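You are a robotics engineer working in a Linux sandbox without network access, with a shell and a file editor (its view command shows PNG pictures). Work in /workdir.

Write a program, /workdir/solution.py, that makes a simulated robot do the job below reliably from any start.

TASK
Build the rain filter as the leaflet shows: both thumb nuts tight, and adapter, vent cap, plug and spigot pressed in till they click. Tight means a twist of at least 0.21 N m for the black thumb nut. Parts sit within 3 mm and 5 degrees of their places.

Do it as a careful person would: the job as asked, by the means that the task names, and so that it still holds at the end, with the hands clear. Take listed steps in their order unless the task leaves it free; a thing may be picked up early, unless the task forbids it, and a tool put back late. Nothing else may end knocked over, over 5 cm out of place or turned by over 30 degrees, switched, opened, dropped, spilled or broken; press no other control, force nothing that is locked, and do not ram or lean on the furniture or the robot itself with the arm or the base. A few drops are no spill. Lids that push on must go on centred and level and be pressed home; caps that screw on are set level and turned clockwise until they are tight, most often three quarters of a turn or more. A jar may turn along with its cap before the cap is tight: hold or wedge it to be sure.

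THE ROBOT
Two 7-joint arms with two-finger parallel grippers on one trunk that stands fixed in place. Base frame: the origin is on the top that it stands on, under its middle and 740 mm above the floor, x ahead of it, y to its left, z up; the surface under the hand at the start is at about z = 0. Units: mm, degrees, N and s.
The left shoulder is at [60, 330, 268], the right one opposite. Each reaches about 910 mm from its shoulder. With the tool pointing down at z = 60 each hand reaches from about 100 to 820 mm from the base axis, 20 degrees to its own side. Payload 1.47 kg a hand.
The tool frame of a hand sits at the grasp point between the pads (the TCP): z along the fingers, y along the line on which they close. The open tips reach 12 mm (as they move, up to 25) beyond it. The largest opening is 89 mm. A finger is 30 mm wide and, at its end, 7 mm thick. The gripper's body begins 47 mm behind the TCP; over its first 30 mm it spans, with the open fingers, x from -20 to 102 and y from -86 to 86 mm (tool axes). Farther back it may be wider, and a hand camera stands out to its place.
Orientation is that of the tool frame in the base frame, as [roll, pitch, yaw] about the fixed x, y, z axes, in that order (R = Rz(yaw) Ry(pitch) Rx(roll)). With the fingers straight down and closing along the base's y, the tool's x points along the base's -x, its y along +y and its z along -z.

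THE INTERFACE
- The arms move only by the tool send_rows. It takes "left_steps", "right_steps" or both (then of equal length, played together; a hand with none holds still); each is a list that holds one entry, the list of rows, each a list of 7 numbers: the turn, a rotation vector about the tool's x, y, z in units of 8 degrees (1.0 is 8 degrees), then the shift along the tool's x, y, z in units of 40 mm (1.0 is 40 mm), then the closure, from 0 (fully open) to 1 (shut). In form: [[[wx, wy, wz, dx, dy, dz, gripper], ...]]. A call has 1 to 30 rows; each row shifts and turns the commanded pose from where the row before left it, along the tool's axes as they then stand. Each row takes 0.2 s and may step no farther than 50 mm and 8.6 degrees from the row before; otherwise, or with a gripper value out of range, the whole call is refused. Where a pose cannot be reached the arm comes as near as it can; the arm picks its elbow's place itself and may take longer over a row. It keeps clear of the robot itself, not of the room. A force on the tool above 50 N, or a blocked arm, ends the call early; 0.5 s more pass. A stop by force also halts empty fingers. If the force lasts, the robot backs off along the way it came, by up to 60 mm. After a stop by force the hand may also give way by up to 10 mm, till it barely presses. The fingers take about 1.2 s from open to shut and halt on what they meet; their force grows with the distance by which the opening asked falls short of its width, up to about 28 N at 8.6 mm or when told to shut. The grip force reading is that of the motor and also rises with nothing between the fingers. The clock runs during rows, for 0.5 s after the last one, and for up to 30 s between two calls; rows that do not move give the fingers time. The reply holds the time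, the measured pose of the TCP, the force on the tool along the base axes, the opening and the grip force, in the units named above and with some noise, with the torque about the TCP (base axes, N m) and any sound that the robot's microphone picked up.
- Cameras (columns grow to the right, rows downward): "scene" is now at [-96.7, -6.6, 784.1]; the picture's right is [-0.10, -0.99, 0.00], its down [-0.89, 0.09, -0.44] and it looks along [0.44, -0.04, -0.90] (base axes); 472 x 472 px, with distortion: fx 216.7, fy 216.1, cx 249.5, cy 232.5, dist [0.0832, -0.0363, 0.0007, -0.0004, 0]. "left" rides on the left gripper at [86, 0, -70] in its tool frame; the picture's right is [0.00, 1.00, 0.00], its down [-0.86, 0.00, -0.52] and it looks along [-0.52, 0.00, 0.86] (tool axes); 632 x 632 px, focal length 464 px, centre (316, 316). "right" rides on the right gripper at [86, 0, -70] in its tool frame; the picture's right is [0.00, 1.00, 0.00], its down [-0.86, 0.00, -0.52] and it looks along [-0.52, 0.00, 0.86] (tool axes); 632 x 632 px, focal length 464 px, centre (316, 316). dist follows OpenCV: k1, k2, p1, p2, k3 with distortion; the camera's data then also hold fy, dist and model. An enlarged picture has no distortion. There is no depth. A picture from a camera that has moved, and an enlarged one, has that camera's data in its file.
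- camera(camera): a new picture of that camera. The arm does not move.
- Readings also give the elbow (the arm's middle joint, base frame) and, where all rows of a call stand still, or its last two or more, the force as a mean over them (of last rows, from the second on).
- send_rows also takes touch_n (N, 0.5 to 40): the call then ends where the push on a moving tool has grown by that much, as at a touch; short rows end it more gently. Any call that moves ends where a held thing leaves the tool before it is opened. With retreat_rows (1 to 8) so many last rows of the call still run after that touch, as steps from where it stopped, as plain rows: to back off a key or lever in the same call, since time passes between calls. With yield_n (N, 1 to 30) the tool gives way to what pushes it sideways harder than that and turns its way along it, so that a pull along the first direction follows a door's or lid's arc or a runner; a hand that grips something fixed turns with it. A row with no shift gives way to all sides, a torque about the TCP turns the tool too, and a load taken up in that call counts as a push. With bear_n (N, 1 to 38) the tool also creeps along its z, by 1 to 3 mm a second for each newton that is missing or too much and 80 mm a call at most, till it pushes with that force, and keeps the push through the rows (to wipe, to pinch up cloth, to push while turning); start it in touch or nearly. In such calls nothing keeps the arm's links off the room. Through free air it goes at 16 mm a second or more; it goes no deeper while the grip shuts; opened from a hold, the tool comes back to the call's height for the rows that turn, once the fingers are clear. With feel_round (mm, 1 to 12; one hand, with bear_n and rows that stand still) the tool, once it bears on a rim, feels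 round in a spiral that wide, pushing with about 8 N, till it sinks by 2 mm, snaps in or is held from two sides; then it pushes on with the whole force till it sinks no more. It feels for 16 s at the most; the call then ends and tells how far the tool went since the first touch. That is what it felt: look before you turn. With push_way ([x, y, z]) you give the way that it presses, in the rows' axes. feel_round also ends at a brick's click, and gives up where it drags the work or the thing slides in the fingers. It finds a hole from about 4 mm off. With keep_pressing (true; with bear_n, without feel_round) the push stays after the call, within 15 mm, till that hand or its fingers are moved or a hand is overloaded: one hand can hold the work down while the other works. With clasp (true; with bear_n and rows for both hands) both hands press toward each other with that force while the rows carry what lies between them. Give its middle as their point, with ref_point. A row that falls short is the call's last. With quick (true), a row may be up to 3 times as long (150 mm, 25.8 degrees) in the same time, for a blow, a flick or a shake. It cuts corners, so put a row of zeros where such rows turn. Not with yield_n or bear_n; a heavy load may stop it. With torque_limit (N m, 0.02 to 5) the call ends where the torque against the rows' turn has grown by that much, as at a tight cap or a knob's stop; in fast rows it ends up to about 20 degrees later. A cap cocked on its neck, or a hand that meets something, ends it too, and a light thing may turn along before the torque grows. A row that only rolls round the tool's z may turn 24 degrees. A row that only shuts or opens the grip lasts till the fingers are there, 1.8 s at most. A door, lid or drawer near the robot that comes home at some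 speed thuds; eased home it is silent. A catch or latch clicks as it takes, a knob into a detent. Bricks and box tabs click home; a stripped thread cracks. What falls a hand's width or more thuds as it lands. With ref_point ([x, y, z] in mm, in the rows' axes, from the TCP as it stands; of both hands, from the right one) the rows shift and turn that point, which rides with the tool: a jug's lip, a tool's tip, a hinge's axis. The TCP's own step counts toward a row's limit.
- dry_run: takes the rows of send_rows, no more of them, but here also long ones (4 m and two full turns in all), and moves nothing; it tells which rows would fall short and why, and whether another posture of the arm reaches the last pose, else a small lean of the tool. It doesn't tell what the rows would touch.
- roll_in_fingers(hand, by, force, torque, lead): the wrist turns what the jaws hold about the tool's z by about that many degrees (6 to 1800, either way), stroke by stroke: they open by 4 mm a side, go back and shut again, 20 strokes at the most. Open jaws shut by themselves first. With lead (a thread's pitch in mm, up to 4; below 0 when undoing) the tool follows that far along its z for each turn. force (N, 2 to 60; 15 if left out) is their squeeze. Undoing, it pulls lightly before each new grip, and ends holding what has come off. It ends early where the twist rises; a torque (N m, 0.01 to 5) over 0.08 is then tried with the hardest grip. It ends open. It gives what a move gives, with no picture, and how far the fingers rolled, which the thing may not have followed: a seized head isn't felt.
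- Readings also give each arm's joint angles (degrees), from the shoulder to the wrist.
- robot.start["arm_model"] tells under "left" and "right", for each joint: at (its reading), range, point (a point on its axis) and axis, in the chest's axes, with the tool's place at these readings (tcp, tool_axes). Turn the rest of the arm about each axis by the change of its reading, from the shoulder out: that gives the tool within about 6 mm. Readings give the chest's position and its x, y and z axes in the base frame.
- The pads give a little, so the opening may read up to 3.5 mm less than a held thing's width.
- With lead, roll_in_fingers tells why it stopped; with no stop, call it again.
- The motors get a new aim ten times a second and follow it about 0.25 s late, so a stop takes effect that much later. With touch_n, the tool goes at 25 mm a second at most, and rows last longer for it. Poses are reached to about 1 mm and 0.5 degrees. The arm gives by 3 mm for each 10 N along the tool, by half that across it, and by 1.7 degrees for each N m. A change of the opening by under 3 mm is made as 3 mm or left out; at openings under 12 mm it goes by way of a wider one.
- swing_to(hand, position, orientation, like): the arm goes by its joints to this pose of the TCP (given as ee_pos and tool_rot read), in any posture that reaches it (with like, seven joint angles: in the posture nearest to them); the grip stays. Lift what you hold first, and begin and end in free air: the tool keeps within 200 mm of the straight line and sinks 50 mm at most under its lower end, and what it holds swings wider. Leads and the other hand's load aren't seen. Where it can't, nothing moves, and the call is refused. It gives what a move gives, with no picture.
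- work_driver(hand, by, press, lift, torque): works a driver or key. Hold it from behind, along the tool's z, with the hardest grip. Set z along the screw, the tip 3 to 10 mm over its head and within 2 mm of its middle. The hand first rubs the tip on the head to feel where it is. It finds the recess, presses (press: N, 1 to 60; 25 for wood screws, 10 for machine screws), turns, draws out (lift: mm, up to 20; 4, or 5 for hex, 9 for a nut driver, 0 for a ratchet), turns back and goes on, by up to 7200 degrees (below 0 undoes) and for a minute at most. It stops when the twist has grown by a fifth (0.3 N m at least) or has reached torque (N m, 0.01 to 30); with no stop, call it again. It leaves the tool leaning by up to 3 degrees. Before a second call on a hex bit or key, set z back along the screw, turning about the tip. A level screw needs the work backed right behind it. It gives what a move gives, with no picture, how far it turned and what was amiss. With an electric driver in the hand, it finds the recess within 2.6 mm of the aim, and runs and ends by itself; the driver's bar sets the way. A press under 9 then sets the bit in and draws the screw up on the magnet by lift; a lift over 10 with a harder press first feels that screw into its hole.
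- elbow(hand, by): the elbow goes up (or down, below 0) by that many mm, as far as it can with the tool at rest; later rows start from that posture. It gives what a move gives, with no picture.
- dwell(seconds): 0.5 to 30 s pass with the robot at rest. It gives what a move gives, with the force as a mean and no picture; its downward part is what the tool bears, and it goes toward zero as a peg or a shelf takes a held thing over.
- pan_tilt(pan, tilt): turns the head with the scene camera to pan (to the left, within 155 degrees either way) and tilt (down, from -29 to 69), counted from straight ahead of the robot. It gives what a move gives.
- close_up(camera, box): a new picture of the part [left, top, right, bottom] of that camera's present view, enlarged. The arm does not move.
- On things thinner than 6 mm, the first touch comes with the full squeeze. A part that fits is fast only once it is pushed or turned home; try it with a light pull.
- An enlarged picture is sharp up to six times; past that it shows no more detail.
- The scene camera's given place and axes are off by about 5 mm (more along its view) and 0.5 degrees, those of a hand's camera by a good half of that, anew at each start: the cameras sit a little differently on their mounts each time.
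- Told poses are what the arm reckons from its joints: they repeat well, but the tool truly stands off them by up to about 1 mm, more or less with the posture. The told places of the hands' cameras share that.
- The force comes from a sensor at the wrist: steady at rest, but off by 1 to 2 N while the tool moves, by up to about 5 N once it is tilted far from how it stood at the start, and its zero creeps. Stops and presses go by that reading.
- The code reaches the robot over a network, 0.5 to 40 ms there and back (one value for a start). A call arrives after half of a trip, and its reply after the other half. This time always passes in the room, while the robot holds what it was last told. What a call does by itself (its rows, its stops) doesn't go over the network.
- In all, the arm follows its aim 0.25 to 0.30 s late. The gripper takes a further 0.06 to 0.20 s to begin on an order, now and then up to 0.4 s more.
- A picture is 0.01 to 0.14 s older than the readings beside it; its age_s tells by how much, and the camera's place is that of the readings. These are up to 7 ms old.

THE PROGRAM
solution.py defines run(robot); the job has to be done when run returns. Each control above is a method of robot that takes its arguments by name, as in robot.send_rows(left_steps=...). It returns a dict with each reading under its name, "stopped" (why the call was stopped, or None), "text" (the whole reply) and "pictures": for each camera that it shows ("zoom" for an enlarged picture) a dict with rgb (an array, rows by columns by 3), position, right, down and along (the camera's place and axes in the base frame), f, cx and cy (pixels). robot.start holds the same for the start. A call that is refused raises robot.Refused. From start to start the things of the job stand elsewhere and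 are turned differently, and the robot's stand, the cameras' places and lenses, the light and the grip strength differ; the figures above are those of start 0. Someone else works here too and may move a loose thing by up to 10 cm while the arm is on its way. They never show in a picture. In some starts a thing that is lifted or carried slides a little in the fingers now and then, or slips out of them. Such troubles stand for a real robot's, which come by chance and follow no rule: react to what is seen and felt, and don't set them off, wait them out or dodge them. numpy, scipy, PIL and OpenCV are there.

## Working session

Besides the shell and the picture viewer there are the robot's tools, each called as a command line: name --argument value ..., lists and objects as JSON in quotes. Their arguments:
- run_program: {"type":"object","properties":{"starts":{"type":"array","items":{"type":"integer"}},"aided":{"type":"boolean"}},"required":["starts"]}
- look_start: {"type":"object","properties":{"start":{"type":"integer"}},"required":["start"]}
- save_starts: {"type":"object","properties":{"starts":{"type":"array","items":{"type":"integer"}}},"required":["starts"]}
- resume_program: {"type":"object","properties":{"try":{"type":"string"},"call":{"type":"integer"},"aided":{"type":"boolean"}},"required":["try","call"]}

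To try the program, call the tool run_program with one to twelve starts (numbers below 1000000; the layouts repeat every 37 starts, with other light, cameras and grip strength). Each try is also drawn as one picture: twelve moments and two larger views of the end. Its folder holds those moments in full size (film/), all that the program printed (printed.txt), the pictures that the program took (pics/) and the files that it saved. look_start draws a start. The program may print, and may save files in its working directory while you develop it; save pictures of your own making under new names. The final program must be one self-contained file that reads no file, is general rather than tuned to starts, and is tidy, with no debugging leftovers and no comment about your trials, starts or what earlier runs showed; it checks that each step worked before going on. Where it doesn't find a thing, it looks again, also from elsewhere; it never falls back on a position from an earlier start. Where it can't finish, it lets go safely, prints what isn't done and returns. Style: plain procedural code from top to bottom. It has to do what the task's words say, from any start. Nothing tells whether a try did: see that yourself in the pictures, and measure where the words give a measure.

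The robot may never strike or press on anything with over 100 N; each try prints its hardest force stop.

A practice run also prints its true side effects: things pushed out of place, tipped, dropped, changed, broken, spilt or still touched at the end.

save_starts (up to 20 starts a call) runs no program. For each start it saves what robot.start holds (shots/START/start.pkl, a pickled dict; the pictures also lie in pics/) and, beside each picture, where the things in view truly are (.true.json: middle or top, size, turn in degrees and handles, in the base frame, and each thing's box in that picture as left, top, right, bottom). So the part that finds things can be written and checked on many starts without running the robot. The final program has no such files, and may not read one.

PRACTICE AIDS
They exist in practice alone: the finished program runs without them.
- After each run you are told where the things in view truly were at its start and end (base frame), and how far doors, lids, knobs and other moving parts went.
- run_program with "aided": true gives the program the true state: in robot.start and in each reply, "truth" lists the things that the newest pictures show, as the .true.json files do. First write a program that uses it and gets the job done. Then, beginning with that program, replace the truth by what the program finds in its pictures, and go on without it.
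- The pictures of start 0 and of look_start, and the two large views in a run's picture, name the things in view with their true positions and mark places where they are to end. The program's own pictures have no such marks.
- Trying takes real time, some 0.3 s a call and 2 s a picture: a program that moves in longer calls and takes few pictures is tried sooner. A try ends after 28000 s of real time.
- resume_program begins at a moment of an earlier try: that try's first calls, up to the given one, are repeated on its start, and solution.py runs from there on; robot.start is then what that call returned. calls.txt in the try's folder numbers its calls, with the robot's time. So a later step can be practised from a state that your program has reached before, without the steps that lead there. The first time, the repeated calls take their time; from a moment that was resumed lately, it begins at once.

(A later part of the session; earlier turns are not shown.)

```bash
cd /workdir && cat src/a_geometry.py src/b_shapes.py src/c_arm.py
```

```text
from types import SimpleNamespace

import cv2
import numpy as np
from scipy import ndimage
from scipy.optimize import least_squares
from scipy.sparse.csgraph import dijkstra
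from scipy.spatial.transform import Rotation

UP = np.array([0.0, 0.0, 1.0])


# ---------------------------------------------------------------- poses (4 x 4, mm and degrees)

def frame(place=(0, 0, 0), axes=None):
    pose = np.eye(4)
    pose[:3, 3] = place
    if axes is not None:
        pose[:3, :3] = axes
    return pose


def shift(x=0.0, y=0.0, z=0.0):
    return frame((x, y, z))


def turn(x=0.0, y=0.0, z=0.0):
    """The pose that turns by this rotation vector."""
    return frame(axes=cv2.Rodrigues(np.radians([float(x), float(y), float(z)]))[0])


def inverse(pose):
    return frame(-pose[:3, :3].T @ pose[:3, 3], pose[:3, :3].T)


def carry(pose, points):
    return np.asarray(points, float) @ pose[:3, :3].T + pose[:3, 3]


def carry_each(poses, points):
    return points @ poses[:, :3, :3].transpose(0, 2, 1) + poses[:, None, :3, 3]


def turn_of(pose):
    return np.degrees(Rotation.from_matrix(pose[:3, :3]).as_rotvec())


def nudged(pose, by):
    """The pose shifted by by[:3] and turned by by[3:], both in its own axes."""
    return pose @ shift(*by[:3]) @ turn(*by[3:])


def unit(v):
    return v / np.maximum(np.linalg.norm(v, axis=-1, keepdims=True), 1e-9)


def heading(v):
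    return np.degrees(np.arctan2(v[1], v[0]))


# ---------------------------------------------------------------- shapes: lists of prisms

def prism(half_x, half_y, low, high, corner=0.0, wall=0.0, at=None, edges=True):
    """An upright prism on a rounded rectangle; hollow if it has a wall."""
    at = np.eye(4) if at is None else at
    return dict(half=np.array([half_x, half_y, (high - low) / 2]), corner=corner, wall=wall,
                at=at @ shift(z=(low + high) / 2), edges=edges)


def block(xs, ys, zs, **more):
    middle = shift(np.mean(xs), np.mean(ys))
    return prism(np.ptp(xs) / 2, np.ptp(ys) / 2, min(zs), max(zs), at=middle, **more)


def rod(radius, low, high, bore=0.0, **more):
    return prism(radius, radius, low, high, radius, radius - bore if bore else 0.0, **more)


def ball(radius, at=None):
    return rod(radius, -radius, radius, at=at, edges="ball")


def placed(shape, pose):
    return [dict(solid, at=pose @ solid["at"]) for solid in shape]


def distance(shape, points):
    """Signed distance of each point from the shape."""
    points = np.asarray(points, np.float32)
    nearest = np.full(points.shape[:-1], 1e3, np.float32)
    for solid in shape:
        at = solid["at"].astype(np.float32)
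        local = np.abs((points - at[:3, 3]) @ at[:3, :3]) - solid["half"].astype(np.float32)
        x, y, z = local[..., 0] + solid["corner"], local[..., 1] + solid["corner"], local[..., 2]
        if solid["edges"] == "ball":
            nearest = np.minimum(nearest, np.sqrt(x * x + y * y + (z + solid["corner"]) ** 2) - solid["corner"])
            continue
        side = np.hypot(np.maximum(x, 0), np.maximum(y, 0)) + np.minimum(np.maximum(x, y), 0) - solid["corner"]
        if solid["wall"]:
            side = np.abs(side + solid["wall"] / 2) - solid["wall"] / 2
        away = np.hypot(np.maximum(side, 0), np.maximum(z, 0)) + np.minimum(np.maximum(side, z), 0)
        nearest = np.minimum(nearest, away)
    return nearest


def clearance(shape, points, radii=0.0, enough=30.0):
    """For each set of points (or balls), its least distance from the shape, up to enough."""
    flat = np.asarray(points, np.float32).reshape(-1, 3)
    gaps = np.full(len(flat), 1e3, np.float32)
    low, high, beyond = flat.min(0), flat.max(0), enough + np.max(radii)
    x, y, z = flat.T.copy()
    for solid in shape:
        middle, reach = solid["at"][:3, 3], np.abs(solid["at"][:3, :3]) @ solid["half"] + beyond
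        if (middle + reach > low).all() and (middle - reach < high).all():
            near = np.flatnonzero((np.abs(x - float(middle[0])) < reach[0]) & (np.abs(y - float(middle[1])) < reach[1])
                                  & (np.abs(z - float(middle[2])) < reach[2]))
            gaps[near] = np.minimum(gaps[near], distance([solid], flat[near]))
    return np.minimum((gaps.reshape(np.shape(points)[:-1]) - radii).min(-1), enough)


def loop(half_x, half_y, corner, step):
    """Points and tangents round a rounded rectangle."""
    points, tangents = [], []
    for k in range(4):
        out = np.array([np.cos(k * np.pi / 2), np.sin(k * np.pi / 2)])
        along = np.array([-out[1], out[0]])
        reach, span = ((half_x, half_y - corner), (half_y, half_x - corner))[k % 2]
        count = int(round(2 * span / step))
        for s in (np.arange(count) + 0.5) / max(count, 1) * 2 - 1:
            points.append(out * reach + along * span * s)
            tangents.append(along)
        count = int(np.ceil(corner * np.pi / 2 / step))
        for a in (np.arange(count) + 0.5) / max(count, 1) * np.pi / 2:
            points.append(out * (reach - corner + corner * np.cos(a)) + along * (span + corner * np.sin(a)))
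            tangents.append(along * np.cos(a) - out * np.sin(a))
    return np.reshape(points, (-1, 2)), np.reshape(tangents, (-1, 2))


def outline(shape, eye, step):
    """Points and tangents on the edges of a shape, and on its contours as seen from eye."""
    points, tangents = [], []
    for solid in shape:
        if not solid["edges"]:
            continue
        (half_x, half_y, half_z), corner, wall = solid["half"], solid["corner"], solid["wall"]
        seen_from = carry(inverse(solid["at"]), eye)
        own, ways = [], []
        if solid["edges"] == "ball":
            far = np.linalg.norm(seen_from)
            ring, way = loop(*[half_x * np.sqrt(1 - (half_x / far) ** 2)] * 3, step)
            across = unit(np.cross(seen_from, [0.6, 0.8, 0.0]))
            plane = np.array([across, np.cross(seen_from / far, across)])
            own, ways = [ring @ plane + seen_from * (half_x / far) ** 2], [way @ plane]
        else:
            for inset in (0.0, wall) if wall else (0.0,):
                ring, way = loop(half_x - inset, half_y - inset, max(corner - inset, 0), step)
                for z in {"top": [half_z], "bottom": [-half_z], "sides": []}.get(solid["edges"], [-half_z, half_z]):
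                    own.append(np.c_[ring, np.full(len(ring), z)])
                    ways.append(np.c_[way, np.zeros(len(ring))])
            posts = []
            if corner == 0:
                posts = [(half_x * a, half_y * b) for a in (-1, 1) for b in (-1, 1)]
            elif corner == half_x == half_y and np.hypot(*seen_from[:2]) > corner:
                graze = np.arccos(corner / np.hypot(*seen_from[:2]))
                bearing = np.arctan2(seen_from[1], seen_from[0])
                posts = [(corner * np.cos(a), corner * np.sin(a)) for a in (bearing - graze, bearing + graze)]
            count = int(round(2 * half_z / step)) if solid["edges"] in (True, "sides") else 0
            for post in posts if count else []:
                own.append(np.c_[np.tile(post, (count, 1)), ((np.arange(count) + 0.5) / count * 2 - 1) * half_z])
                ways.append(np.tile(UP, (count, 1)))
        if own:
            points.append(carry(solid["at"], np.vstack(own)))
            tangents.append(np.vstack(ways) @ solid["at"][:3, :3].T)
    return np.vstack(points), np.vstack(tangents)


def in_sight(points, eye, shape):
    """Which points the shape does not hide from eye."""
    if not len(points):
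        return np.zeros(0, bool)
    middle = points.mean(0)
    line = np.linspace(middle, eye, 12)
    beam = np.linspace(np.linalg.norm(points - middle, axis=1).max(), 0, 12) + np.linalg.norm(eye - middle) / 20
    apart = np.linalg.norm(np.array([solid["at"][:3, 3] for solid in shape])[:, None] - line, axis=2) - beam
    shape = [solid for solid, gap in zip(shape, apart.min(1)) if gap < np.linalg.norm(solid["half"])]
    way = unit(eye - points)
    whole = np.linalg.norm(eye - points, axis=1)
    gone = np.full(len(points), 0.6)
    free = np.ones(len(points), bool)
    for k in range(20):
        active = np.flatnonzero(free & (gone < whole - 5))
        if not len(active):
            break
        gap = distance(shape, points[active] + way[active] * gone[active, None])
        free[active] = gap > -0.08
        gone[active] += np.maximum(gap, 0.6 + 0.25 * k)
    return free


# ---------------------------------------------------------------- what the things look like

RIM = 95.0                     # top of the housing's walls
FLOOR = 20.0                   # its inner floor
STAND_TOP = 50.0               # where the lid lies at first
BASKET_Y, BALL_Y, STUD_Y = 72.0, -82.0, 138.0
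PORTS = {"plug": shift(-61, BASKET_Y, 42) @ turn(y=-90), "spigot": shift(-61, BALL_Y, 60) @ turn(y=-90)}
NUTS = ("first nut", "second nut")
SLOTS = {"weir plate": 20.0, "coarse screen": -10.0, "fine screen": -40.0}
NUT_PITCH, NUT_TRAVEL = 1.25, 7.5
# In the leaflet's order: what takes the part, its pose there at the first touch, how deep it goes in, from how far it comes.
SEATS = {
    "basket": ("housing", shift(0, BASKET_Y, FLOOR), 14, 85),
    "ball": ("housing", shift(0, BALL_Y, FLOOR + 18), 8, 70),
    **{name: ("housing", shift(0, y, FLOOR), RIM - FLOOR, 100) for name, y in SLOTS.items()},
    "lid": ("housing", shift(z=RIM), 20, 45),
    **{name: ("housing", shift(0, side * STUD_Y, RIM + 5 + NUT_TRAVEL), 7, 35) for name, side in zip(NUTS, (1, -1))},
    "adapter": ("lid", shift(0, BASKET_Y, 8.3), 14, 35),
    "vent cap": ("lid", shift(0, BALL_Y, 7.3), 10, 35),
    **{name: ("housing", port @ shift(z=1.8), 10, 17) for name, port in PORTS.items()},
}

HOUSING = [prism(49, 114, 0, RIM, wall=4.1, edges="top"), prism(45, 110, 0, FLOOR, edges=False),
           rod(30, 0, 30, 27.7, at=shift(y=BASKET_Y), edges="top"), rod(23.55, 0, 46, 21.2, at=shift(y=BALL_Y), edges="top"),
           *[rod(13, -13, 0, 9.6, at=port, edges="top") for port in PORTS.values()],
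           *[block((-11.7, 11.7), (side * 114, side * 149.8), (0, 94.2), edges="top") for side in (-1, 1)],
           *[block((-11.6, 11.6), (side * 150, side * 171.8), (-20, 4.4), edges="top") for side in (-1, 1)],
           *[rod(3.8, RIM, 114.5, at=shift(y=side * STUD_Y), edges="sides") for side in (-1, 1)],
           *[block((side * 39.5, side * 46), (-46.5, 26.5), (0, RIM), edges=False) for side in (-1, 1)]]
LID = [prism(49.2, 114, 0, 5, edges="top"), prism(5.2, 31.6, 5, 26.1, edges="top"), prism(6, 32, 5, 25, edges=False),
       rod(28, 5, 22.2, 25.5, at=shift(y=BASKET_Y), edges="top"), rod(6.4, 5, 17, at=shift(y=BALL_Y), edges="top"),
       *[block((-13.9, 13.9), (side * 114, side * 151.8), (0, 5), edges="top") for side in (-1, 1)],
       *[rod(4.75, 0, 5, at=shift(y=side * STUD_Y), edges="top") for side in (-1, 1)]]
PLATE = [prism(44, 3, 0, 72)]
NUT = [rod(14.65, 4, 16), rod(8, 0, 4), rod(4.3, 0, 16, edges="ends")]
STOPPER = [rod(13, 0, 22), rod(8, -10, 0, edges="sides"), rod(6.7, -13, -10, edges="bottom")]
SHAPES = {
    "housing": HOUSING, "lid": LID, "weir plate": PLATE, "coarse screen": PLATE, "fine screen": PLATE,
    "basket": [rod(28, 58, 72, 25.7), rod(24.3, 0, 8), rod(26, 8, 58, 24, edges=False)],
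    "ball": [ball(18)],
    "first nut": NUT, "second nut": NUT,
    "adapter": [prism(40.3, 28.9, 20, 43, 11, 2.6), rod(24.5, 0, 21.5, 20.5), rod(28.5, 20, 23, 22, edges=False),
                prism(40, 28.6, 20, 23, 11, 6, edges=False), *[block((side * 22, side * 36), (-24, 24), (20, 23), edges=False) for side in (-1, 1)]],
    "vent cap": [rod(12, 0, 16.3), rod(6.8, 0, 10, edges="bottom"), rod(5, 16, 18.6, edges=False)],
    "plug": STOPPER, "spigot": STOPPER + [rod(6.5, 22, 41), rod(3.9, -13, 41, edges="ends")],
    "stand": [prism(47, 100, 0, STAND_TOP)],
    "rack": [prism(52, 65, -20, 8, edges="top"), *[block((side * 45, side * 52), (-60, 60), (8, 30), edges="top") for side in (-1, 1)],
             *[rod(3.5, 8, 9, at=shift(y=y), edges="top") for y in (-20, 20)]],
    "board": [prism(104.8, 69.8, -20, 8, edges="top"), rod(12.5, 8, 11, 10, at=shift(67.5, 36), edges="top"),
              *[rod(3.5, 8, 16.5, at=shift(5, y), edges="top") for y in (-36, 36)],
              *[block((-85, -52), (y - 2, y + 2), (8, 12.5), edges="top") for y in (-44, -28, 28, 44)]],
    "leaflet": [prism(148, 210, -3, 0, at=turn(y=-63) @ shift(148), edges="top"), block((20, 193), (-210, 210), (0, 30), edges=False)],
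}
SHAPES["neighbours"] = [block((-150, 600), (-1400, -455), (0, 45)), block((-150, 600), (-1400, -560), (0, 120)),
                        block((220, 600), (-1400, -470), (0, 270)), block((-300, 600), (400, 1400), (0, 60))]
SHAPES["anything"] = [block((130, 740), (-1400, 1400), (0, 130)), block((220, 740), (-1400, 1400), (0, 275))]
BENCH = [block((-500, 1500), (-2000, 2000), (-100, 0)), block((735, 900), (-2000, 2000), (0, 1500))]
STAND = [rod(50, 0, 50), rod(36, 50, 85), block((-80, 67), (-32, 32), (80, 103)),
         rod(16, 0, 720, at=shift(-12, 0, 100) @ turn(y=-9)), block((-160, -70), (-45, 45), (740, 830)),
         *[rod(radius, 0, top, at=shift(60, y)) for y in (-330, 330) for radius, top in ((64, 22), (50, 160))],
         *[block((-38, 20), (y - 24, y + 24), (0, 62)) for y in (-330, 330)]]
# The robot keeps its hands, taken as a few balls, out of these columns round its arms' feet.
ARM_BASES = [rod(radius, low, high, at=shift(60, y))
             for y in (-330, 330) for radius, low, high in ((70, 0, 200), (78, 200, 330))]
HULL_PLACES = np.array([(0, 0, 18), (0, 0, -100), (0, 0, -150), (0, -75, -45), (0, 75, -45), (108, 0, -75)])
HULL_RADII = np.array([23.6, 54, 54, 2, 2, 4])


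def tip_reach(opening):
    """How far the finger tips reach beyond the TCP."""
    return np.sqrt(53 ** 2 - (opening / 2 - 9.6) ** 2) - 28.1


def pad_shape(opening):
    """The finger tips as the hand's camera sees them."""
    solids = []
    for side in (-1, 1):
        at = shift(0, side * opening / 2, tip_reach(opening) - 19.9) @ turn(x=-90 * side)
        solids += [prism(14.65, 18.63, 0, 2, 3, at=at), prism(15.65, 18.3, 2, 7, 1.2, at=at, edges="top")]
    return solids


def finger_shape(opening):
    tip, inner = tip_reach(opening), opening / 2
    knuckle = np.array([np.interp(opening, (0, 45, 89), (51, 70, 86)), np.interp(opening, (0, 45, 89), (-37, -49, -66))])
    solids = []
    for side in (-1, 1):
        link = (knuckle - (inner + 13, tip - 43)) * (side, 1)
        at = shift(0, side * (inner + 13), tip - 43) @ turn(x=-np.degrees(np.arctan2(link[0], link[1])))
        solids += [block((-15.3, 15.3), (side * inner, side * (inner + 7)), (tip - 41, tip)),
                   block((-9, 9), (side * (inner + 7), side * (inner + 13)), (tip - 41, tip - 10), edges=False),
                   block((-15, 15), (side * (inner + 3), side * (inner + 15)), (-50, tip - 41), edges=False),
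                   block((-8, 8), (0, side * 12), (0, np.hypot(*link)), edges=False) | dict(at=at @ shift(0, side * 6, np.hypot(*link) / 2))]
    return solids


def hand_shape(opening):
    return finger_shape(opening) + [prism(26, 52, -85, -47, 10), prism(36, 52, -150, -85, 25), rod(40, -200, -150),
                                    block((-57, -28), (-17, 17), (-119, -79)),
                                    prism(14, 14, -13, 13, at=shift(91, 0, -80) @ turn(y=-31)),
                                    prism(30, 6, -6, 6, at=shift(58, 0, -104) @ turn(y=-31))]


def skin(shape, step):
    """Points spread over the surface of a shape."""
    points = []
    for solid in shape:
        half_x, half_y, half_z = solid["half"]
        ring = np.vstack([loop(half_x, half_y, solid["corner"], step)[0],
                          [(a * half_x, b * half_y) for a in (-1, 1) for b in (-1, 1)] if not solid["corner"] else np.zeros((0, 2))])
        layers = [np.c_[ring, np.full(len(ring), z)] for z in np.linspace(-half_z, half_z, int(half_z / step) + 2)]
        if solid["edges"] == "ball":
            layers = [np.c_[ring * np.cos(a), np.full(len(ring), half_z * np.sin(a))] for a in np.linspace(-1.5, 1.5, 9)]
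        points.append(carry(solid["at"], np.vstack(layers)))
    return np.vstack(points)


# ---------------------------------------------------------------- the arms' geometry

JOINT_MARGIN = np.array([8, 6, 8, 4, 8, 6, 18])
JOINT_WEIGHT = np.array([1, 1.2, 0.8, 0.8, 0.5, 0.5, 0.25])
PARKED = np.array([-150.0, -20, 0, 110, 0, 90, 0])


def chain(arm, angles):
    """For each row of joint angles, how each of the seven links stands against the start."""
    change = np.radians(np.atleast_2d(angles) - arm["at"])
    links, total = [], np.eye(4)
    for k in range(7):
        cross = np.cross(np.eye(3), arm["axis"][k])
        step = np.tile(np.eye(4), (len(change), 1, 1))
        step[:, :3, :3] += np.sin(change[:, k, None, None]) * cross + (1 - np.cos(change[:, k, None, None])) * (cross @ cross)
        step[:, :3, 3] = arm["point"][k] - step[:, :3, :3] @ arm["point"][k]
        total = total @ step
        links.append(total)
    return np.stack(links, 1)


def tool_poses(arm, angles):
    return chain(arm, angles)[:, 6] @ arm["tool"]


def describe_arm(start, hand):
    """Joint axes and a string of balls that wraps the links, as they stand at the start."""
    model = start["arm_model"][hand]
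    chest = frame(start["chest position"], np.transpose(start["chest axes"]))
    point, axis = carry(chest, model["point"]), unit(np.array(model["axis"]) @ chest[:3, :3].T)
    arm = dict(at=np.array(model["at"]), range=np.array(model["range"]), point=point, axis=axis,
               tool=frame(start[hand + "_ee_pos"], Rotation.from_euler("xyz", start[hand + "_tool_rot"], degrees=True).as_matrix()))
    arm["clockwise"] = np.sign(axis[6] @ arm["tool"][:3, 2])
    shoulder, top, elbow, wrist, knuckle = point[1], point[2], point[3], point[4], point[6]
    upper, fore = unit(top - shoulder), axis[4] * np.sign(axis[4] @ (wrist - elbow))
    bend = wrist - fore * (fore @ (wrist - elbow))
    side = 1 if hand == "right" else -1
    shoulder_side, elbow_side, wrist_side = side * axis[1], -side * axis[3], side * axis[5]
    spans = [(0, shoulder - 120 * UP, shoulder, 47),
             (1, shoulder + 80 * shoulder_side, shoulder + 75 * shoulder_side + 70 * upper, 48),
             (1, shoulder + 55 * shoulder_side + 100 * upper, shoulder + 150 * upper, 47),
             (2, shoulder + 190 * upper, elbow, 46),
             (3, elbow + 70 * elbow_side, bend + 60 * elbow_side + 60 * fore, 44),
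             (3, bend + 40 * elbow_side + 90 * fore, bend + 140 * fore, 44),
             (4, bend + 180 * fore, wrist - 100 * fore, 42),
             (4, wrist - 70 * fore + 30 * wrist_side, wrist + 45 * wrist_side, 36),
             (5, wrist, knuckle, 42), (5, knuckle, knuckle - 105 * arm["tool"][:3, 2], 42)]
    balls = []
    for link, begin, end, radius in spans:
        for part in np.linspace(0, 1, int(np.linalg.norm(end - begin) / 45) + 2):
            balls.append([link, radius, *(begin + part * (end - begin))])
    balls = np.array(balls)
    arm.update(ball_link=balls[:, 0].astype(int), ball_radius=balls[:, 1], ball_place=balls[:, 2:])
    return arm


def link_balls(arm, angles):
    links = chain(arm, angles)[:, arm["ball_link"]]
    return np.einsum("nbij,bj->nbi", links[..., :3, :3], arm["ball_place"]) + links[..., :3, 3]


def solve_angles(arm, poses, angles, pull=0.1, rounds=45):
    """From these angles, joint angles that give each pose, and whether they do. A pull keeps the elbow up."""
    angles = np.array(angles, float)
    low, high = arm["range"][:, 0] + JOINT_MARGIN, arm["range"][:, 1] - JOINT_MARGIN
    for k in range(rounds):
        links = chain(arm, angles)
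        tools = links[:, 6] @ arm["tool"]
        axes = np.einsum("njab,jb->nja", links[..., :3, :3], arm["axis"])
        points = np.einsum("njab,jb->nja", links[..., :3, :3], arm["point"]) + links[..., :3, 3]
        slopes = np.concatenate([np.cross(axes, tools[:, None, :3, 3] - points) / 250, axes], 2).transpose(0, 2, 1)
        twist = Rotation.from_matrix(poses[:, :3, :3] @ tools[:, :3, :3].transpose(0, 2, 1)).as_rotvec()
        miss = np.c_[(poses[:, :3, 3] - tools[:, :3, 3]) / 250, twist]
        size = np.linalg.norm(miss, axis=1)
        if not np.any(pull) and size.max() < 2e-4:
            break
        drift = -np.radians(angles) * (0, 0, 1, 0, 0.15, 0, 0) * pull * (k < rounds - 10)
        wanted = miss * np.minimum(1, 0.5 / np.maximum(size, 1e-9))[:, None] - np.einsum("nij,nj->ni", slopes, drift)
        stiffness = slopes @ slopes.transpose(0, 2, 1) + np.eye(6) * (1e-4 + 0.02 * np.minimum(size, 1))[:, None, None]
        step = np.einsum("nij,ni->nj", slopes, np.linalg.solve(stiffness, wanted[..., None])[..., 0]) + drift
        angles = np.clip(angles + np.degrees(step), low, high)
    return angles, size < 1e-3


def first_angles(arm, poses):
    """A rough posture for each pose: facing it, elbow up, the wrist rolled about right."""
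    wrists = poses[:, :3, 3] - 250 * poses[:, :3, 2] - arm["point"][1]
    angles = np.tile([0.0, 0, 0, 100, 0, 80, 0], (len(poses), 1))
    angles[:, 0] = np.degrees(np.arctan2(wrists[:, 1], wrists[:, 0])) * np.sign(arm["axis"][0, 2])
    links = chain(arm, angles)[:, 6]
    twist = Rotation.from_matrix(poses[:, :3, :3] @ (links @ arm["tool"])[:, :3, :3].transpose(0, 2, 1)).as_quat(canonical=True)
    along = np.einsum("ni,ni->n", twist[:, :3], links[:, :3, :3] @ arm["axis"][6])
    angles[:, 6] = np.degrees(2 * np.arctan2(along, twist[:, 3]))
    return angles


def awkwardness(arm, angles):
    """A cost for postures near the joints' ends, with the elbow swung out or with the arm stretched."""
    room = np.minimum(angles - arm["range"][:, 0], arm["range"][:, 1] - angles)
    return ((np.maximum(1 - room / (30, 25, 30, 22, 30, 25, 45), 0) ** 2).sum(-1) * 4
            + (angles[..., 2] / 60) ** 2 + np.maximum(1 - angles[..., 3] / 60, 0) * 4)
```

```bash
cd /workdir && cat src/d_moves.py src/e_grips.py
```

```text
# ---------------------------------------------------------------- moving an arm

HANDS = ("left", "right")
OPEN = 88.8
STILL = [0.0] * 6
HARDEST_PUSH = 47.0


class Trouble(Exception):
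    """A step did not work."""


def call(job, control, **arguments):
    """Call the robot, and note its readings and whether something clicked."""
    try:
        reply = getattr(job.robot, control)(**arguments)
    except job.robot.Refused as refusal:
        raise Trouble(f"{control} was refused: {refusal}")
    job.now = job.now if control == "camera" else reply
    job.clicked |= "snap" in str(reply.get("heard"))
    return reply


def tool(job, hand):
    return frame(job.now[hand + "_ee_pos"], Rotation.from_euler("xyz", job.now[hand + "_tool_rot"], degrees=True).as_matrix())


def posture(job, hand):
    return np.array(job.now[hand + "_joint angles"], float)


def width(job, hand):
    return job.now[hand + "_grip_width"]


def force(job, hand):
    return np.array(job.now.get(hand + "_mean force", job.now[hand + "_force"]), float)


def other(hand):
    return HANDS[hand == "left"]


def room(job, without=()):
    """The shape of everything that stands about."""
    return BENCH + STAND + [solid for name, pose in job.places.items() if name not in without
                            for solid in placed(SHAPES[name], pose)]


def arm_shape(job, hand, angles):
    arm = job.arms[hand]
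    balls = [ball(radius + 22, frame(place)) for radius, place in zip(arm["ball_radius"], link_balls(arm, angles)[0])]
    return balls + placed(hand_shape(OPEN), tool_poses(arm, angles)[0])


def hand_points(opening, step):
    solids = hand_shape(opening)
    return np.vstack([skin(solids[:8], step), skin(solids[8:], 14)])


def link_room(arm, angles, obstacles):
    """How far the links stay from the obstacles, and the hand from the robot itself, in each posture."""
    balls, moving = link_balls(arm, angles), arm["ball_link"] > 0
    inner = arm["ball_link"] < 3
    hull = carry_each(tool_poses(arm, angles), HULL_PLACES)
    own = np.linalg.norm(hull[:, :, None] - balls[:, None, inner], axis=-1) - arm["ball_radius"][inner]
    return np.min([clearance(obstacles, balls[:, moving], arm["ball_radius"][moving]),
                   (own.min(2) - HULL_RADII).min(1) - 10, clearance(ARM_BASES, hull, HULL_RADII)], 0)


def least_room(job):
    """The room that the arm needs. Plans for a part that is not yet held leave more, as it may come to sit a little off."""
    return 6.0 if job.held else 8.0


def reach(job, hand, poses, obstacles):
    """For each tool pose, the posture and its cost (infinite where there is none)."""
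    arm = job.arms[hand]
    seeds = first_angles(arm, poses)
    seeds = np.vstack([seeds, seeds + (-45, -30, 45, 30, 0, 0, 0), seeds + (45, -30, -45, 30, 0, 0, 0)])
    angles, arrived = solve_angles(arm, np.tile(poses, (3, 1, 1)), seeds, pull=np.repeat([[0.15], [0.0], [0.0]], len(poses), 0))
    cost = np.full(len(angles), np.inf)
    if arrived.any():
        free = link_room(arm, angles[arrived], obstacles)
        cost[arrived] = np.where(free > least_room(job), awkwardness(arm, angles[arrived]) + (30 - free) / 10, np.inf)
    best = cost.reshape(3, -1).argmin(0) * len(poses) + np.arange(len(poses))
    return angles[best], cost[best]


def follow(job, hand, angles, poses):
    """The postures in which the arm passes through these poses from these angles on, or None."""
    postures = []
    for pose in poses:
        angles, arrived = solve_angles(job.arms[hand], pose[None], np.atleast_2d(angles), pull=0, rounds=25)
        if not arrived[0]:
            return None
        postures.append(angles[0])
    return np.array(postures)


def shortest_way(stops, open_way, blocked):
    """The shortest chain of stops from the first to the second whose legs are all open; or None."""
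    lengths, tested = np.linalg.norm((stops[:, None] - stops) * JOINT_WEIGHT, axis=2) + 12, set()
    for a, b in blocked:
        lengths[a, b] = lengths[b, a] = 0
    for attempt in range(1500):
        before, order = dijkstra(lengths, indices=1, return_predecessors=True)[1], [0]
        while before[order[-1]] >= 0:
            order.append(before[order[-1]])
        if len(order) == 1:
            return None
        for a, b in set(zip(order, order[1:])) - tested:
            if not open_way(stops[a], stops[b]):
                lengths[a, b] = lengths[b, a] = 0
                blocked.append((a, b))
                break
            tested.add((a, b))
        else:
            return stops[order]


def route(job, goal):
    """Postures that lead the working arm clear of everything to the goal posture."""
    hand = job.working
    arm, ends = job.arms[hand], np.array([posture(job, hand), goal])
    obstacles = room(job) + arm_shape(job, other(hand), posture(job, other(hand)))
    points = hand_points(width(job, hand), 10)
    if job.held:
        points = np.vstack([points, carry(job.held.pose, skin(SHAPES[job.held.name], 10))])

    def room_at(angles):
        return np.minimum(link_room(arm, angles, obstacles), clearance(obstacles, carry_each(tool_poses(arm, angles), points)))

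    at_ends, end_poses = room_at(ends), tool_poses(arm, ends)

    def free(angles):
        return room_at(angles) >= np.minimum(18, (at_ends - 1.5 + 0.4 * np.abs(angles[:, None] - ends).max(2)).min(1))

    def open_way(a, b):
        path = np.linspace(a, b, int(np.abs((b - a) * JOINT_WEIGHT).max() / 1.5) + 2)
        return free(path[::5]).all() and free(path).all()

    if open_way(*ends):
        return ends
    near = [shift(z=height) @ end_poses for height in (35, 70, 130, 220)] + [end_poses @ shift(z=-back) for back in (40, 90)]
    pairs = [solve_angles(arm, poses, ends, pull=0.05)[0] for poses in near]
    pairs += [ends * (1, 0, 0, 0, 0, 0, 1) + PARKED * (0, 1, 1, 1, 1, 1, 0)]
    plain, stops, blocked = np.vstack(pairs + [pair.mean(0) for pair in pairs]), ends, []
    for scatter in (0, 4, 7, 10, 14):
        more = np.clip(plain + job.chance.normal(0, scatter, plain.shape) / JOINT_WEIGHT, *(arm["range"].T * 0.97))
        stops = np.vstack([stops, more[free(more)]])
        if (way := shortest_way(stops, open_way, blocked)) is not None:
            return way
    raise Trouble(f"no free way for the {hand} arm")


def swing(job, angles):
    """Swing the working arm straight to a posture; where the robot declines, lead the tool along the same way."""
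    hand = job.working
    *between, pose = tool_poses(job.arms[hand], np.linspace(posture(job, hand), angles, 5)[1:])
    try:
        reply = call(job, "swing_to", hand=hand, position=pose[:3, 3].tolist(), like=angles.tolist(),
                     orientation=Rotation.from_matrix(pose[:3, :3]).as_euler("xyz", degrees=True).tolist())
    except Trouble:
        for stop in [*between, pose]:
            glide(job, stop)
    else:
        if reply["stopped"]:
            raise Trouble(f"the {hand} arm was stopped: {reply['stopped']}")


def travel(job, goal):
    """Bring the working arm through free air to a posture."""
    stops, job.way_back = route(job, goal), None
    for begin, end in zip(stops, stops[1:]):
        legs = np.abs((end - begin) / (55, 45, 55, 55, 90, 70, 150)).max()
        for angles in np.linspace(begin, end, int(np.ceil(legs)) + 1)[1:] if legs > 0.005 else []:
            swing(job, angles)


def park(job, hand):
    job.working = hand
    if np.abs(posture(job, hand) - PARKED).max() > 8:
        travel(job, PARKED)


def work_with(job, hand):
    park(job, other(hand))
    job.working = hand


def send(job, rows, **options):
    """Send the working hand rows of a turn (degrees) and a shift (mm), which may end with a new opening (mm);
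    tell whether something stopped them."""
    hand, steps = job.working, []
    for row in rows:
        job.openings[hand] = float(np.clip(row[6], 0, OPEN)) if len(row) > 6 else job.openings[hand]
        steps.append([*(np.array(row[:6], float) / (8, 8, 8, 40, 40, 40)).tolist(), 1 - job.openings[hand] / OPEN])
    return bool(call(job, "send_rows", **{hand + "_steps": [steps]}, **options)["stopped"])


def rows_to(begin, end, step):
    """Rows that take the tool along a straight line."""
    twist, way = turn_of(inverse(begin) @ end), end[:3, 3] - begin[:3, 3]
    count = int(min(28, max(np.linalg.norm(way) / step, np.linalg.norm(twist) / 6) + 1))
    return [[*twist / count, *(begin @ turn(*twist * k / count))[:3, :3].T @ way / count] for k in range(count)]


def nudge(job, way):
    """Shift the tool a little along the base's axes, and let it come to rest."""
    return send(job, [[0, 0, 0, *tool(job, job.working)[:3, :3].T @ way], STILL, STILL])


def glide(job, pose, within=2.0):
    """Move the tool straight through free air to a pose, and correct until it is there."""
    for attempt in range(5):
        left_over = inverse(tool(job, job.working)) @ pose
        off = max(np.linalg.norm(left_over[:3, 3]), np.linalg.norm(turn_of(left_over)))
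        if off < (within if attempt < 4 else 2.0):
            return
        rows = np.array(rows_to(tool(job, job.working), pose, 20.0)) * (1.0 if off > 1.5 else 0.6)
        if attempt < 4 and send(job, [*rows, STILL]) and (job.held or "left the tool" not in job.now["stopped"]):
            raise Trouble("the hand was stopped: " + job.now["stopped"])
    raise Trouble("the hand fell short")


def feel_toward(job, pose, touch=5.0, step=3.0):
    """Move the tool slowly toward a pose till it touches something; give how far it stays short."""
    begin = tool(job, job.working)
    send(job, rows_to(begin, pose, step), touch_n=touch)
    return (pose[:3, 3] - tool(job, job.working)[:3, 3]) @ unit(pose[:3, 3] - begin[:3, 3])


def force_at_rest(job):
    send(job, [STILL] * 3)
    return force(job, job.working)


def ease(job, wanted):
    """Give way till the force on the tool is about as wanted."""
    for attempt in range(8):
        load = force(job, job.working) - wanted
        if np.linalg.norm(load) < 3.5:
            break
        nudge(job, load * 0.3)


def push_home(job, way, unloaded, furthest):
    """Push harder and harder, giving way to the sides, till something clicks or the tool has gone too far."""
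    begin = tool(job, job.working)
    for stroke in range(30):
        load = force(job, job.working) - unloaded
        push = -load @ way
        if job.clicked or push > HARDEST_PUSH or (tool(job, job.working) - begin)[:3, 3] @ way > furthest:
            break
        if nudge(job, way * np.clip((HARDEST_PUSH + 1 - push) / 4, 0.8, 3.0) + (load + push * way) * 0.2):
            break


def set_grip(job, opening):
    send(job, [[*STILL, opening]])


# ---------------------------------------------------------------- choosing a grip

def spins(count):
    return np.array([turn(z=360 * k / count) for k in range(count)])


def both_ways(*leans):
    return sorted({side * lean for lean in leans for side in (-1, 1)})


def grips_at(height, span, leans, depths, sides=(0,), across=turn(), cost=0.0, upright=0.0):
    """Grips on a point of a part's axis. The tool leans about the closing line; the point lies a depth
    behind the finger tips and a little to one side of their middle."""
    return [SimpleNamespace(span=span, lean=lean, cost=cost + abs(abs(lean) - upright) / 12 + rank * 0.8 + abs(side) / 3,
                            pose=shift(z=height) @ across @ turn(x=180) @ turn(y=lean) @ shift(side, 0, depth - tip_reach(span)))
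            for lean in leans for rank, depth in enumerate(depths) for side in sides]


def end_grips(low, high):
    """Grips on the two ends of a part that lies on its side."""
    return grips_at((low + high) / 2, high - low, (0,), (6, 3), SIDES, turn(x=90), cost=8)


LEANS, SIDES = both_ways(0, 12, 25, 38, 50, 65, 80, 90, 102, 115, 135, 160), both_ways(0, 7)
STOPPER_GRIPS = grips_at(20, 26, both_ways(45, 60, 70, 80, 90, 100, 115, 135), (8, 5, 2), upright=80)
# On the barb, with the fingers' edges just behind the spigot's shoulder, so that they can push it.
BARB = 14.0
BARB_GRIPS = [grip for lean, depths in ((90, (8, 5)), (80, (3,)), (70, (1,)), (60, (-3,))) for side in (-1, 1)
              for grip in grips_at(23.5, BARB, (side * lean,), depths, (side * 15.3,), cost=-5, upright=90)]
GRIPS = {
    "basket": grips_at(64, 56, LEANS, (9, 4)),
    "ball": grips_at(0, 36, (0,), (4,), SIDES),
    **{name: grips_at(62, 6, both_ways(0, 12, 25, 38), (8,)) for name in SLOTS},
    "lid": [grip for way in (-90, 90) for grip in grips_at(16, 12, both_ways(0, 12, 25), (9, 4), across=turn(z=way))],
    **{name: grips_at(10, 29.4, LEANS, (6, 3, 0), SIDES) + end_grips(0, 16) for name in NUTS},
    "adapter": grips_at(33, 57.8, LEANS, (11, 5)) + grips_at(33, 80.6, LEANS, (11,), across=turn(z=90), cost=3),
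    "vent cap": grips_at(9, 24, LEANS, (5, 2, -1), SIDES) + end_grips(0, 18.6),
    "plug": STOPPER_GRIPS + end_grips(-13, 22), "spigot": BARB_GRIPS + STOPPER_GRIPS + end_grips(-13, 41),
}
SYMMETRY = {name: spins(2) if name in SLOTS or name == "adapter" else spins(24) for name in GRIPS}
SYMMETRY["lid"] = spins(1)
SYMMETRY["ball"] = np.array([spin @ turn(x=x, y=y) for spin in spins(24)
                             for x, y in [(0, y) for y in both_ways(0, 8, 16, 30)] + [(x, 0) for x in both_ways(10)]])
HOVER, LIFT = 60.0, 70.0


def hand_options(job, name, pose, grip, obstacles, slacks, way_out):
    """The tool poses at which this grip fits on a part at a pose, the widest safe opening for each, and their costs."""
    poses = pose @ SYMMETRY[name] @ grip.pose
    poses = poses[poses[:, 2, 2] < -0.12]
    if not len(poses):
        return poses, np.zeros(0), np.zeros(0)
    margin, opening = np.full(len(poses), -np.inf), np.zeros(len(poses))
    floor, others = obstacles[:1], obstacles[1:]
    shut = carry_each(poses, hand_points(grip.span, 4))
    fits = np.flatnonzero((clearance(floor, shut, enough=8) > 2) & (clearance(others, shut, enough=8) > 1))
    for slack in slacks if len(fits) else []:
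        wide = min(grip.span + slack, OPEN)
        points = hand_points(wide, 4)
        free = clearance(others, carry_each(poses[fits], np.vstack([points, points[::3] - (0, 0, 20), points[::3] - (0, 0, 45)])), enough=8)
        free = np.minimum(free, clearance(others, shut[fits, ::2] + way_out, enough=8))
        free = np.minimum(free, (wide - grip.span) / 2 + 1 if slack else 8)
        better = free > margin[fits] + 0.3
        margin[fits[better]], opening[fits[better]] = free[better], wide
    poses, opening, margin = (each[margin > 0.7] for each in (poses, opening, margin))
    tilt = np.degrees(np.arccos(np.clip(-poses[:, 2, 2], -1, 1)))
    lines = carry_each(poses, np.linspace((0, 0, 15), (86, 0, -100), 30))
    lines = np.hstack([lines, carry_each(poses, np.linspace((0, 0, 15), (86, 0, -70), 30)) + 2 * way_out])
    blind = clearance(others, lines, enough=8) < 2 if len(poses) else 0
    failed = sum(np.abs((poses - failure)[:, :3] * (15, 15, 15, 0.2)).max((1, 2)) < 2 for failure in job.failures)
    return poses, opening, 8 / (margin + 0.5) + (tilt / 35) ** 2 + 5 * blind + 4 * failed


def best_option(job, hand, options, obstacles, way_out):
    """The cheapest of these options that the arm can reach and leave again, both backward and by the motions in
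    way_out; or None."""
    poses, openings, costs = options
    obstacles, body = obstacles + arm_shape(job, other(hand), PARKED), skin(hand_shape(OPEN)[8:], 14)
    for first in range(0, len(poses), 48):
        order = np.argsort(costs)[first:first + 48]
        angles, arm_costs = reach(job, hand, poses[order], obstacles)
        totals = costs[order] + arm_costs + np.abs(angles[:, 6]) / 200
        for k in np.argsort(totals)[:min(6, np.isfinite(totals).sum())]:
            pose = poses[order[k]]
            backed = follow(job, hand, angles[k], [pose @ shift(z=-back) for back in (HOVER / 2, HOVER)])
            lifted = follow(job, hand, angles[k], [motion @ pose for motion in way_out])
            if backed is None or lifted is None or link_room(job.arms[hand], np.vstack([backed, lifted]), obstacles).min() < least_room(job):
                continue
            passed = np.array([pose, pose @ shift(z=-HOVER), way_out[-1] @ pose, shift(z=50) @ way_out[-1] @ pose])
            if clearance(obstacles, carry_each(passed, body), enough=5).min() > 3:
                return SimpleNamespace(hand=hand, pose=pose, opening=openings[order[k]], angles=angles[k], backed=backed[-1],
                                       lifted=lifted[-1], cost=totals[k] + (hand != job.working) * 0.4)
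    return None


def takes_of(job, name, pose):
    """Each grip that takes a part from a pose, the plainest first, with the best option of each hand."""
    obstacles = room(job, without=[name])
    for grip in sorted(GRIPS[name], key=lambda grip: grip.cost):
        options = hand_options(job, name, pose, grip, obstacles, (22.0, 13.0, 7.0), 40 * UP)
        for hand in HANDS:
            if take := best_option(job, hand, options, obstacles, [shift(z=LIFT / 2), shift(z=LIFT)]):
                yield grip, take


def backing(place, way, back, slant):
    """The motion that draws a part back from its place against the way in. With a slant, it swings aside as it
    comes out, and the hand rolls up a little."""
    pivot, swung = frame(place[:3, 3] + 4 * way), slant * np.sqrt(back / 17)
    return pivot @ turn(z=swung) @ turn(*-0.3 * swung * way) @ inverse(pivot) @ frame(-way * back)


def plan_put(job, hand, name, grip, goal):
    """The best option for bringing a part in this grip to a goal; or None. The spigot can be pushed home by its
    barb only; where that leaves the hand no room before the port, it goes in on a slant."""
    pushed_in = name == "spigot" and goal.seat
    if pushed_in and grip.span != BARB:
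        return None
    obstacles = room(job, without=[name])
    options = hand_options(job, name, goal.pose, grip, obstacles, (12.0, 6.0), -goal.way * goal.lead / 2)
    for slant in (0, -33, 33) if pushed_in else (0,):
        way_out = [backing(goal.pose, goal.way, goal.lead * part, slant) for part in (0.3, 0.6, 1)]
        if option := best_option(job, hand, options, obstacles, way_out):
            option.slant = slant
            return option


def plan_move(job, name, takes, goal):
    """The best of these ways to take a part that also brings it to a goal; or None."""
    best = None
    for grip, take in takes:
        if best and best.cost < grip.cost + 3.5:
            break
        put = plan_put(job, take.hand, name, grip, goal)
        if put and (not best or grip.cost + take.cost + put.cost < best.cost):
            best = SimpleNamespace(grip=grip, take=take, cost=grip.cost + take.cost + put.cost)
    return best


def plan_reach(job, name, pose, grips, slacks, way_out):
    """The best hand and grip for working on a part that stays where it is."""
    obstacles, found = room(job, without=[name]), []
    for grip in grips:
        options = hand_options(job, name, pose, grip, obstacles, slacks, way_out)
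        found += [(option.cost + grip.cost, option, grip) for hand in HANDS
                  if (option := best_option(job, hand, options, obstacles, [frame(way_out)]))]
    if not found:
        raise Trouble("no hand reaches it")
    return min(found, key=lambda each: each[0])[1:]
```

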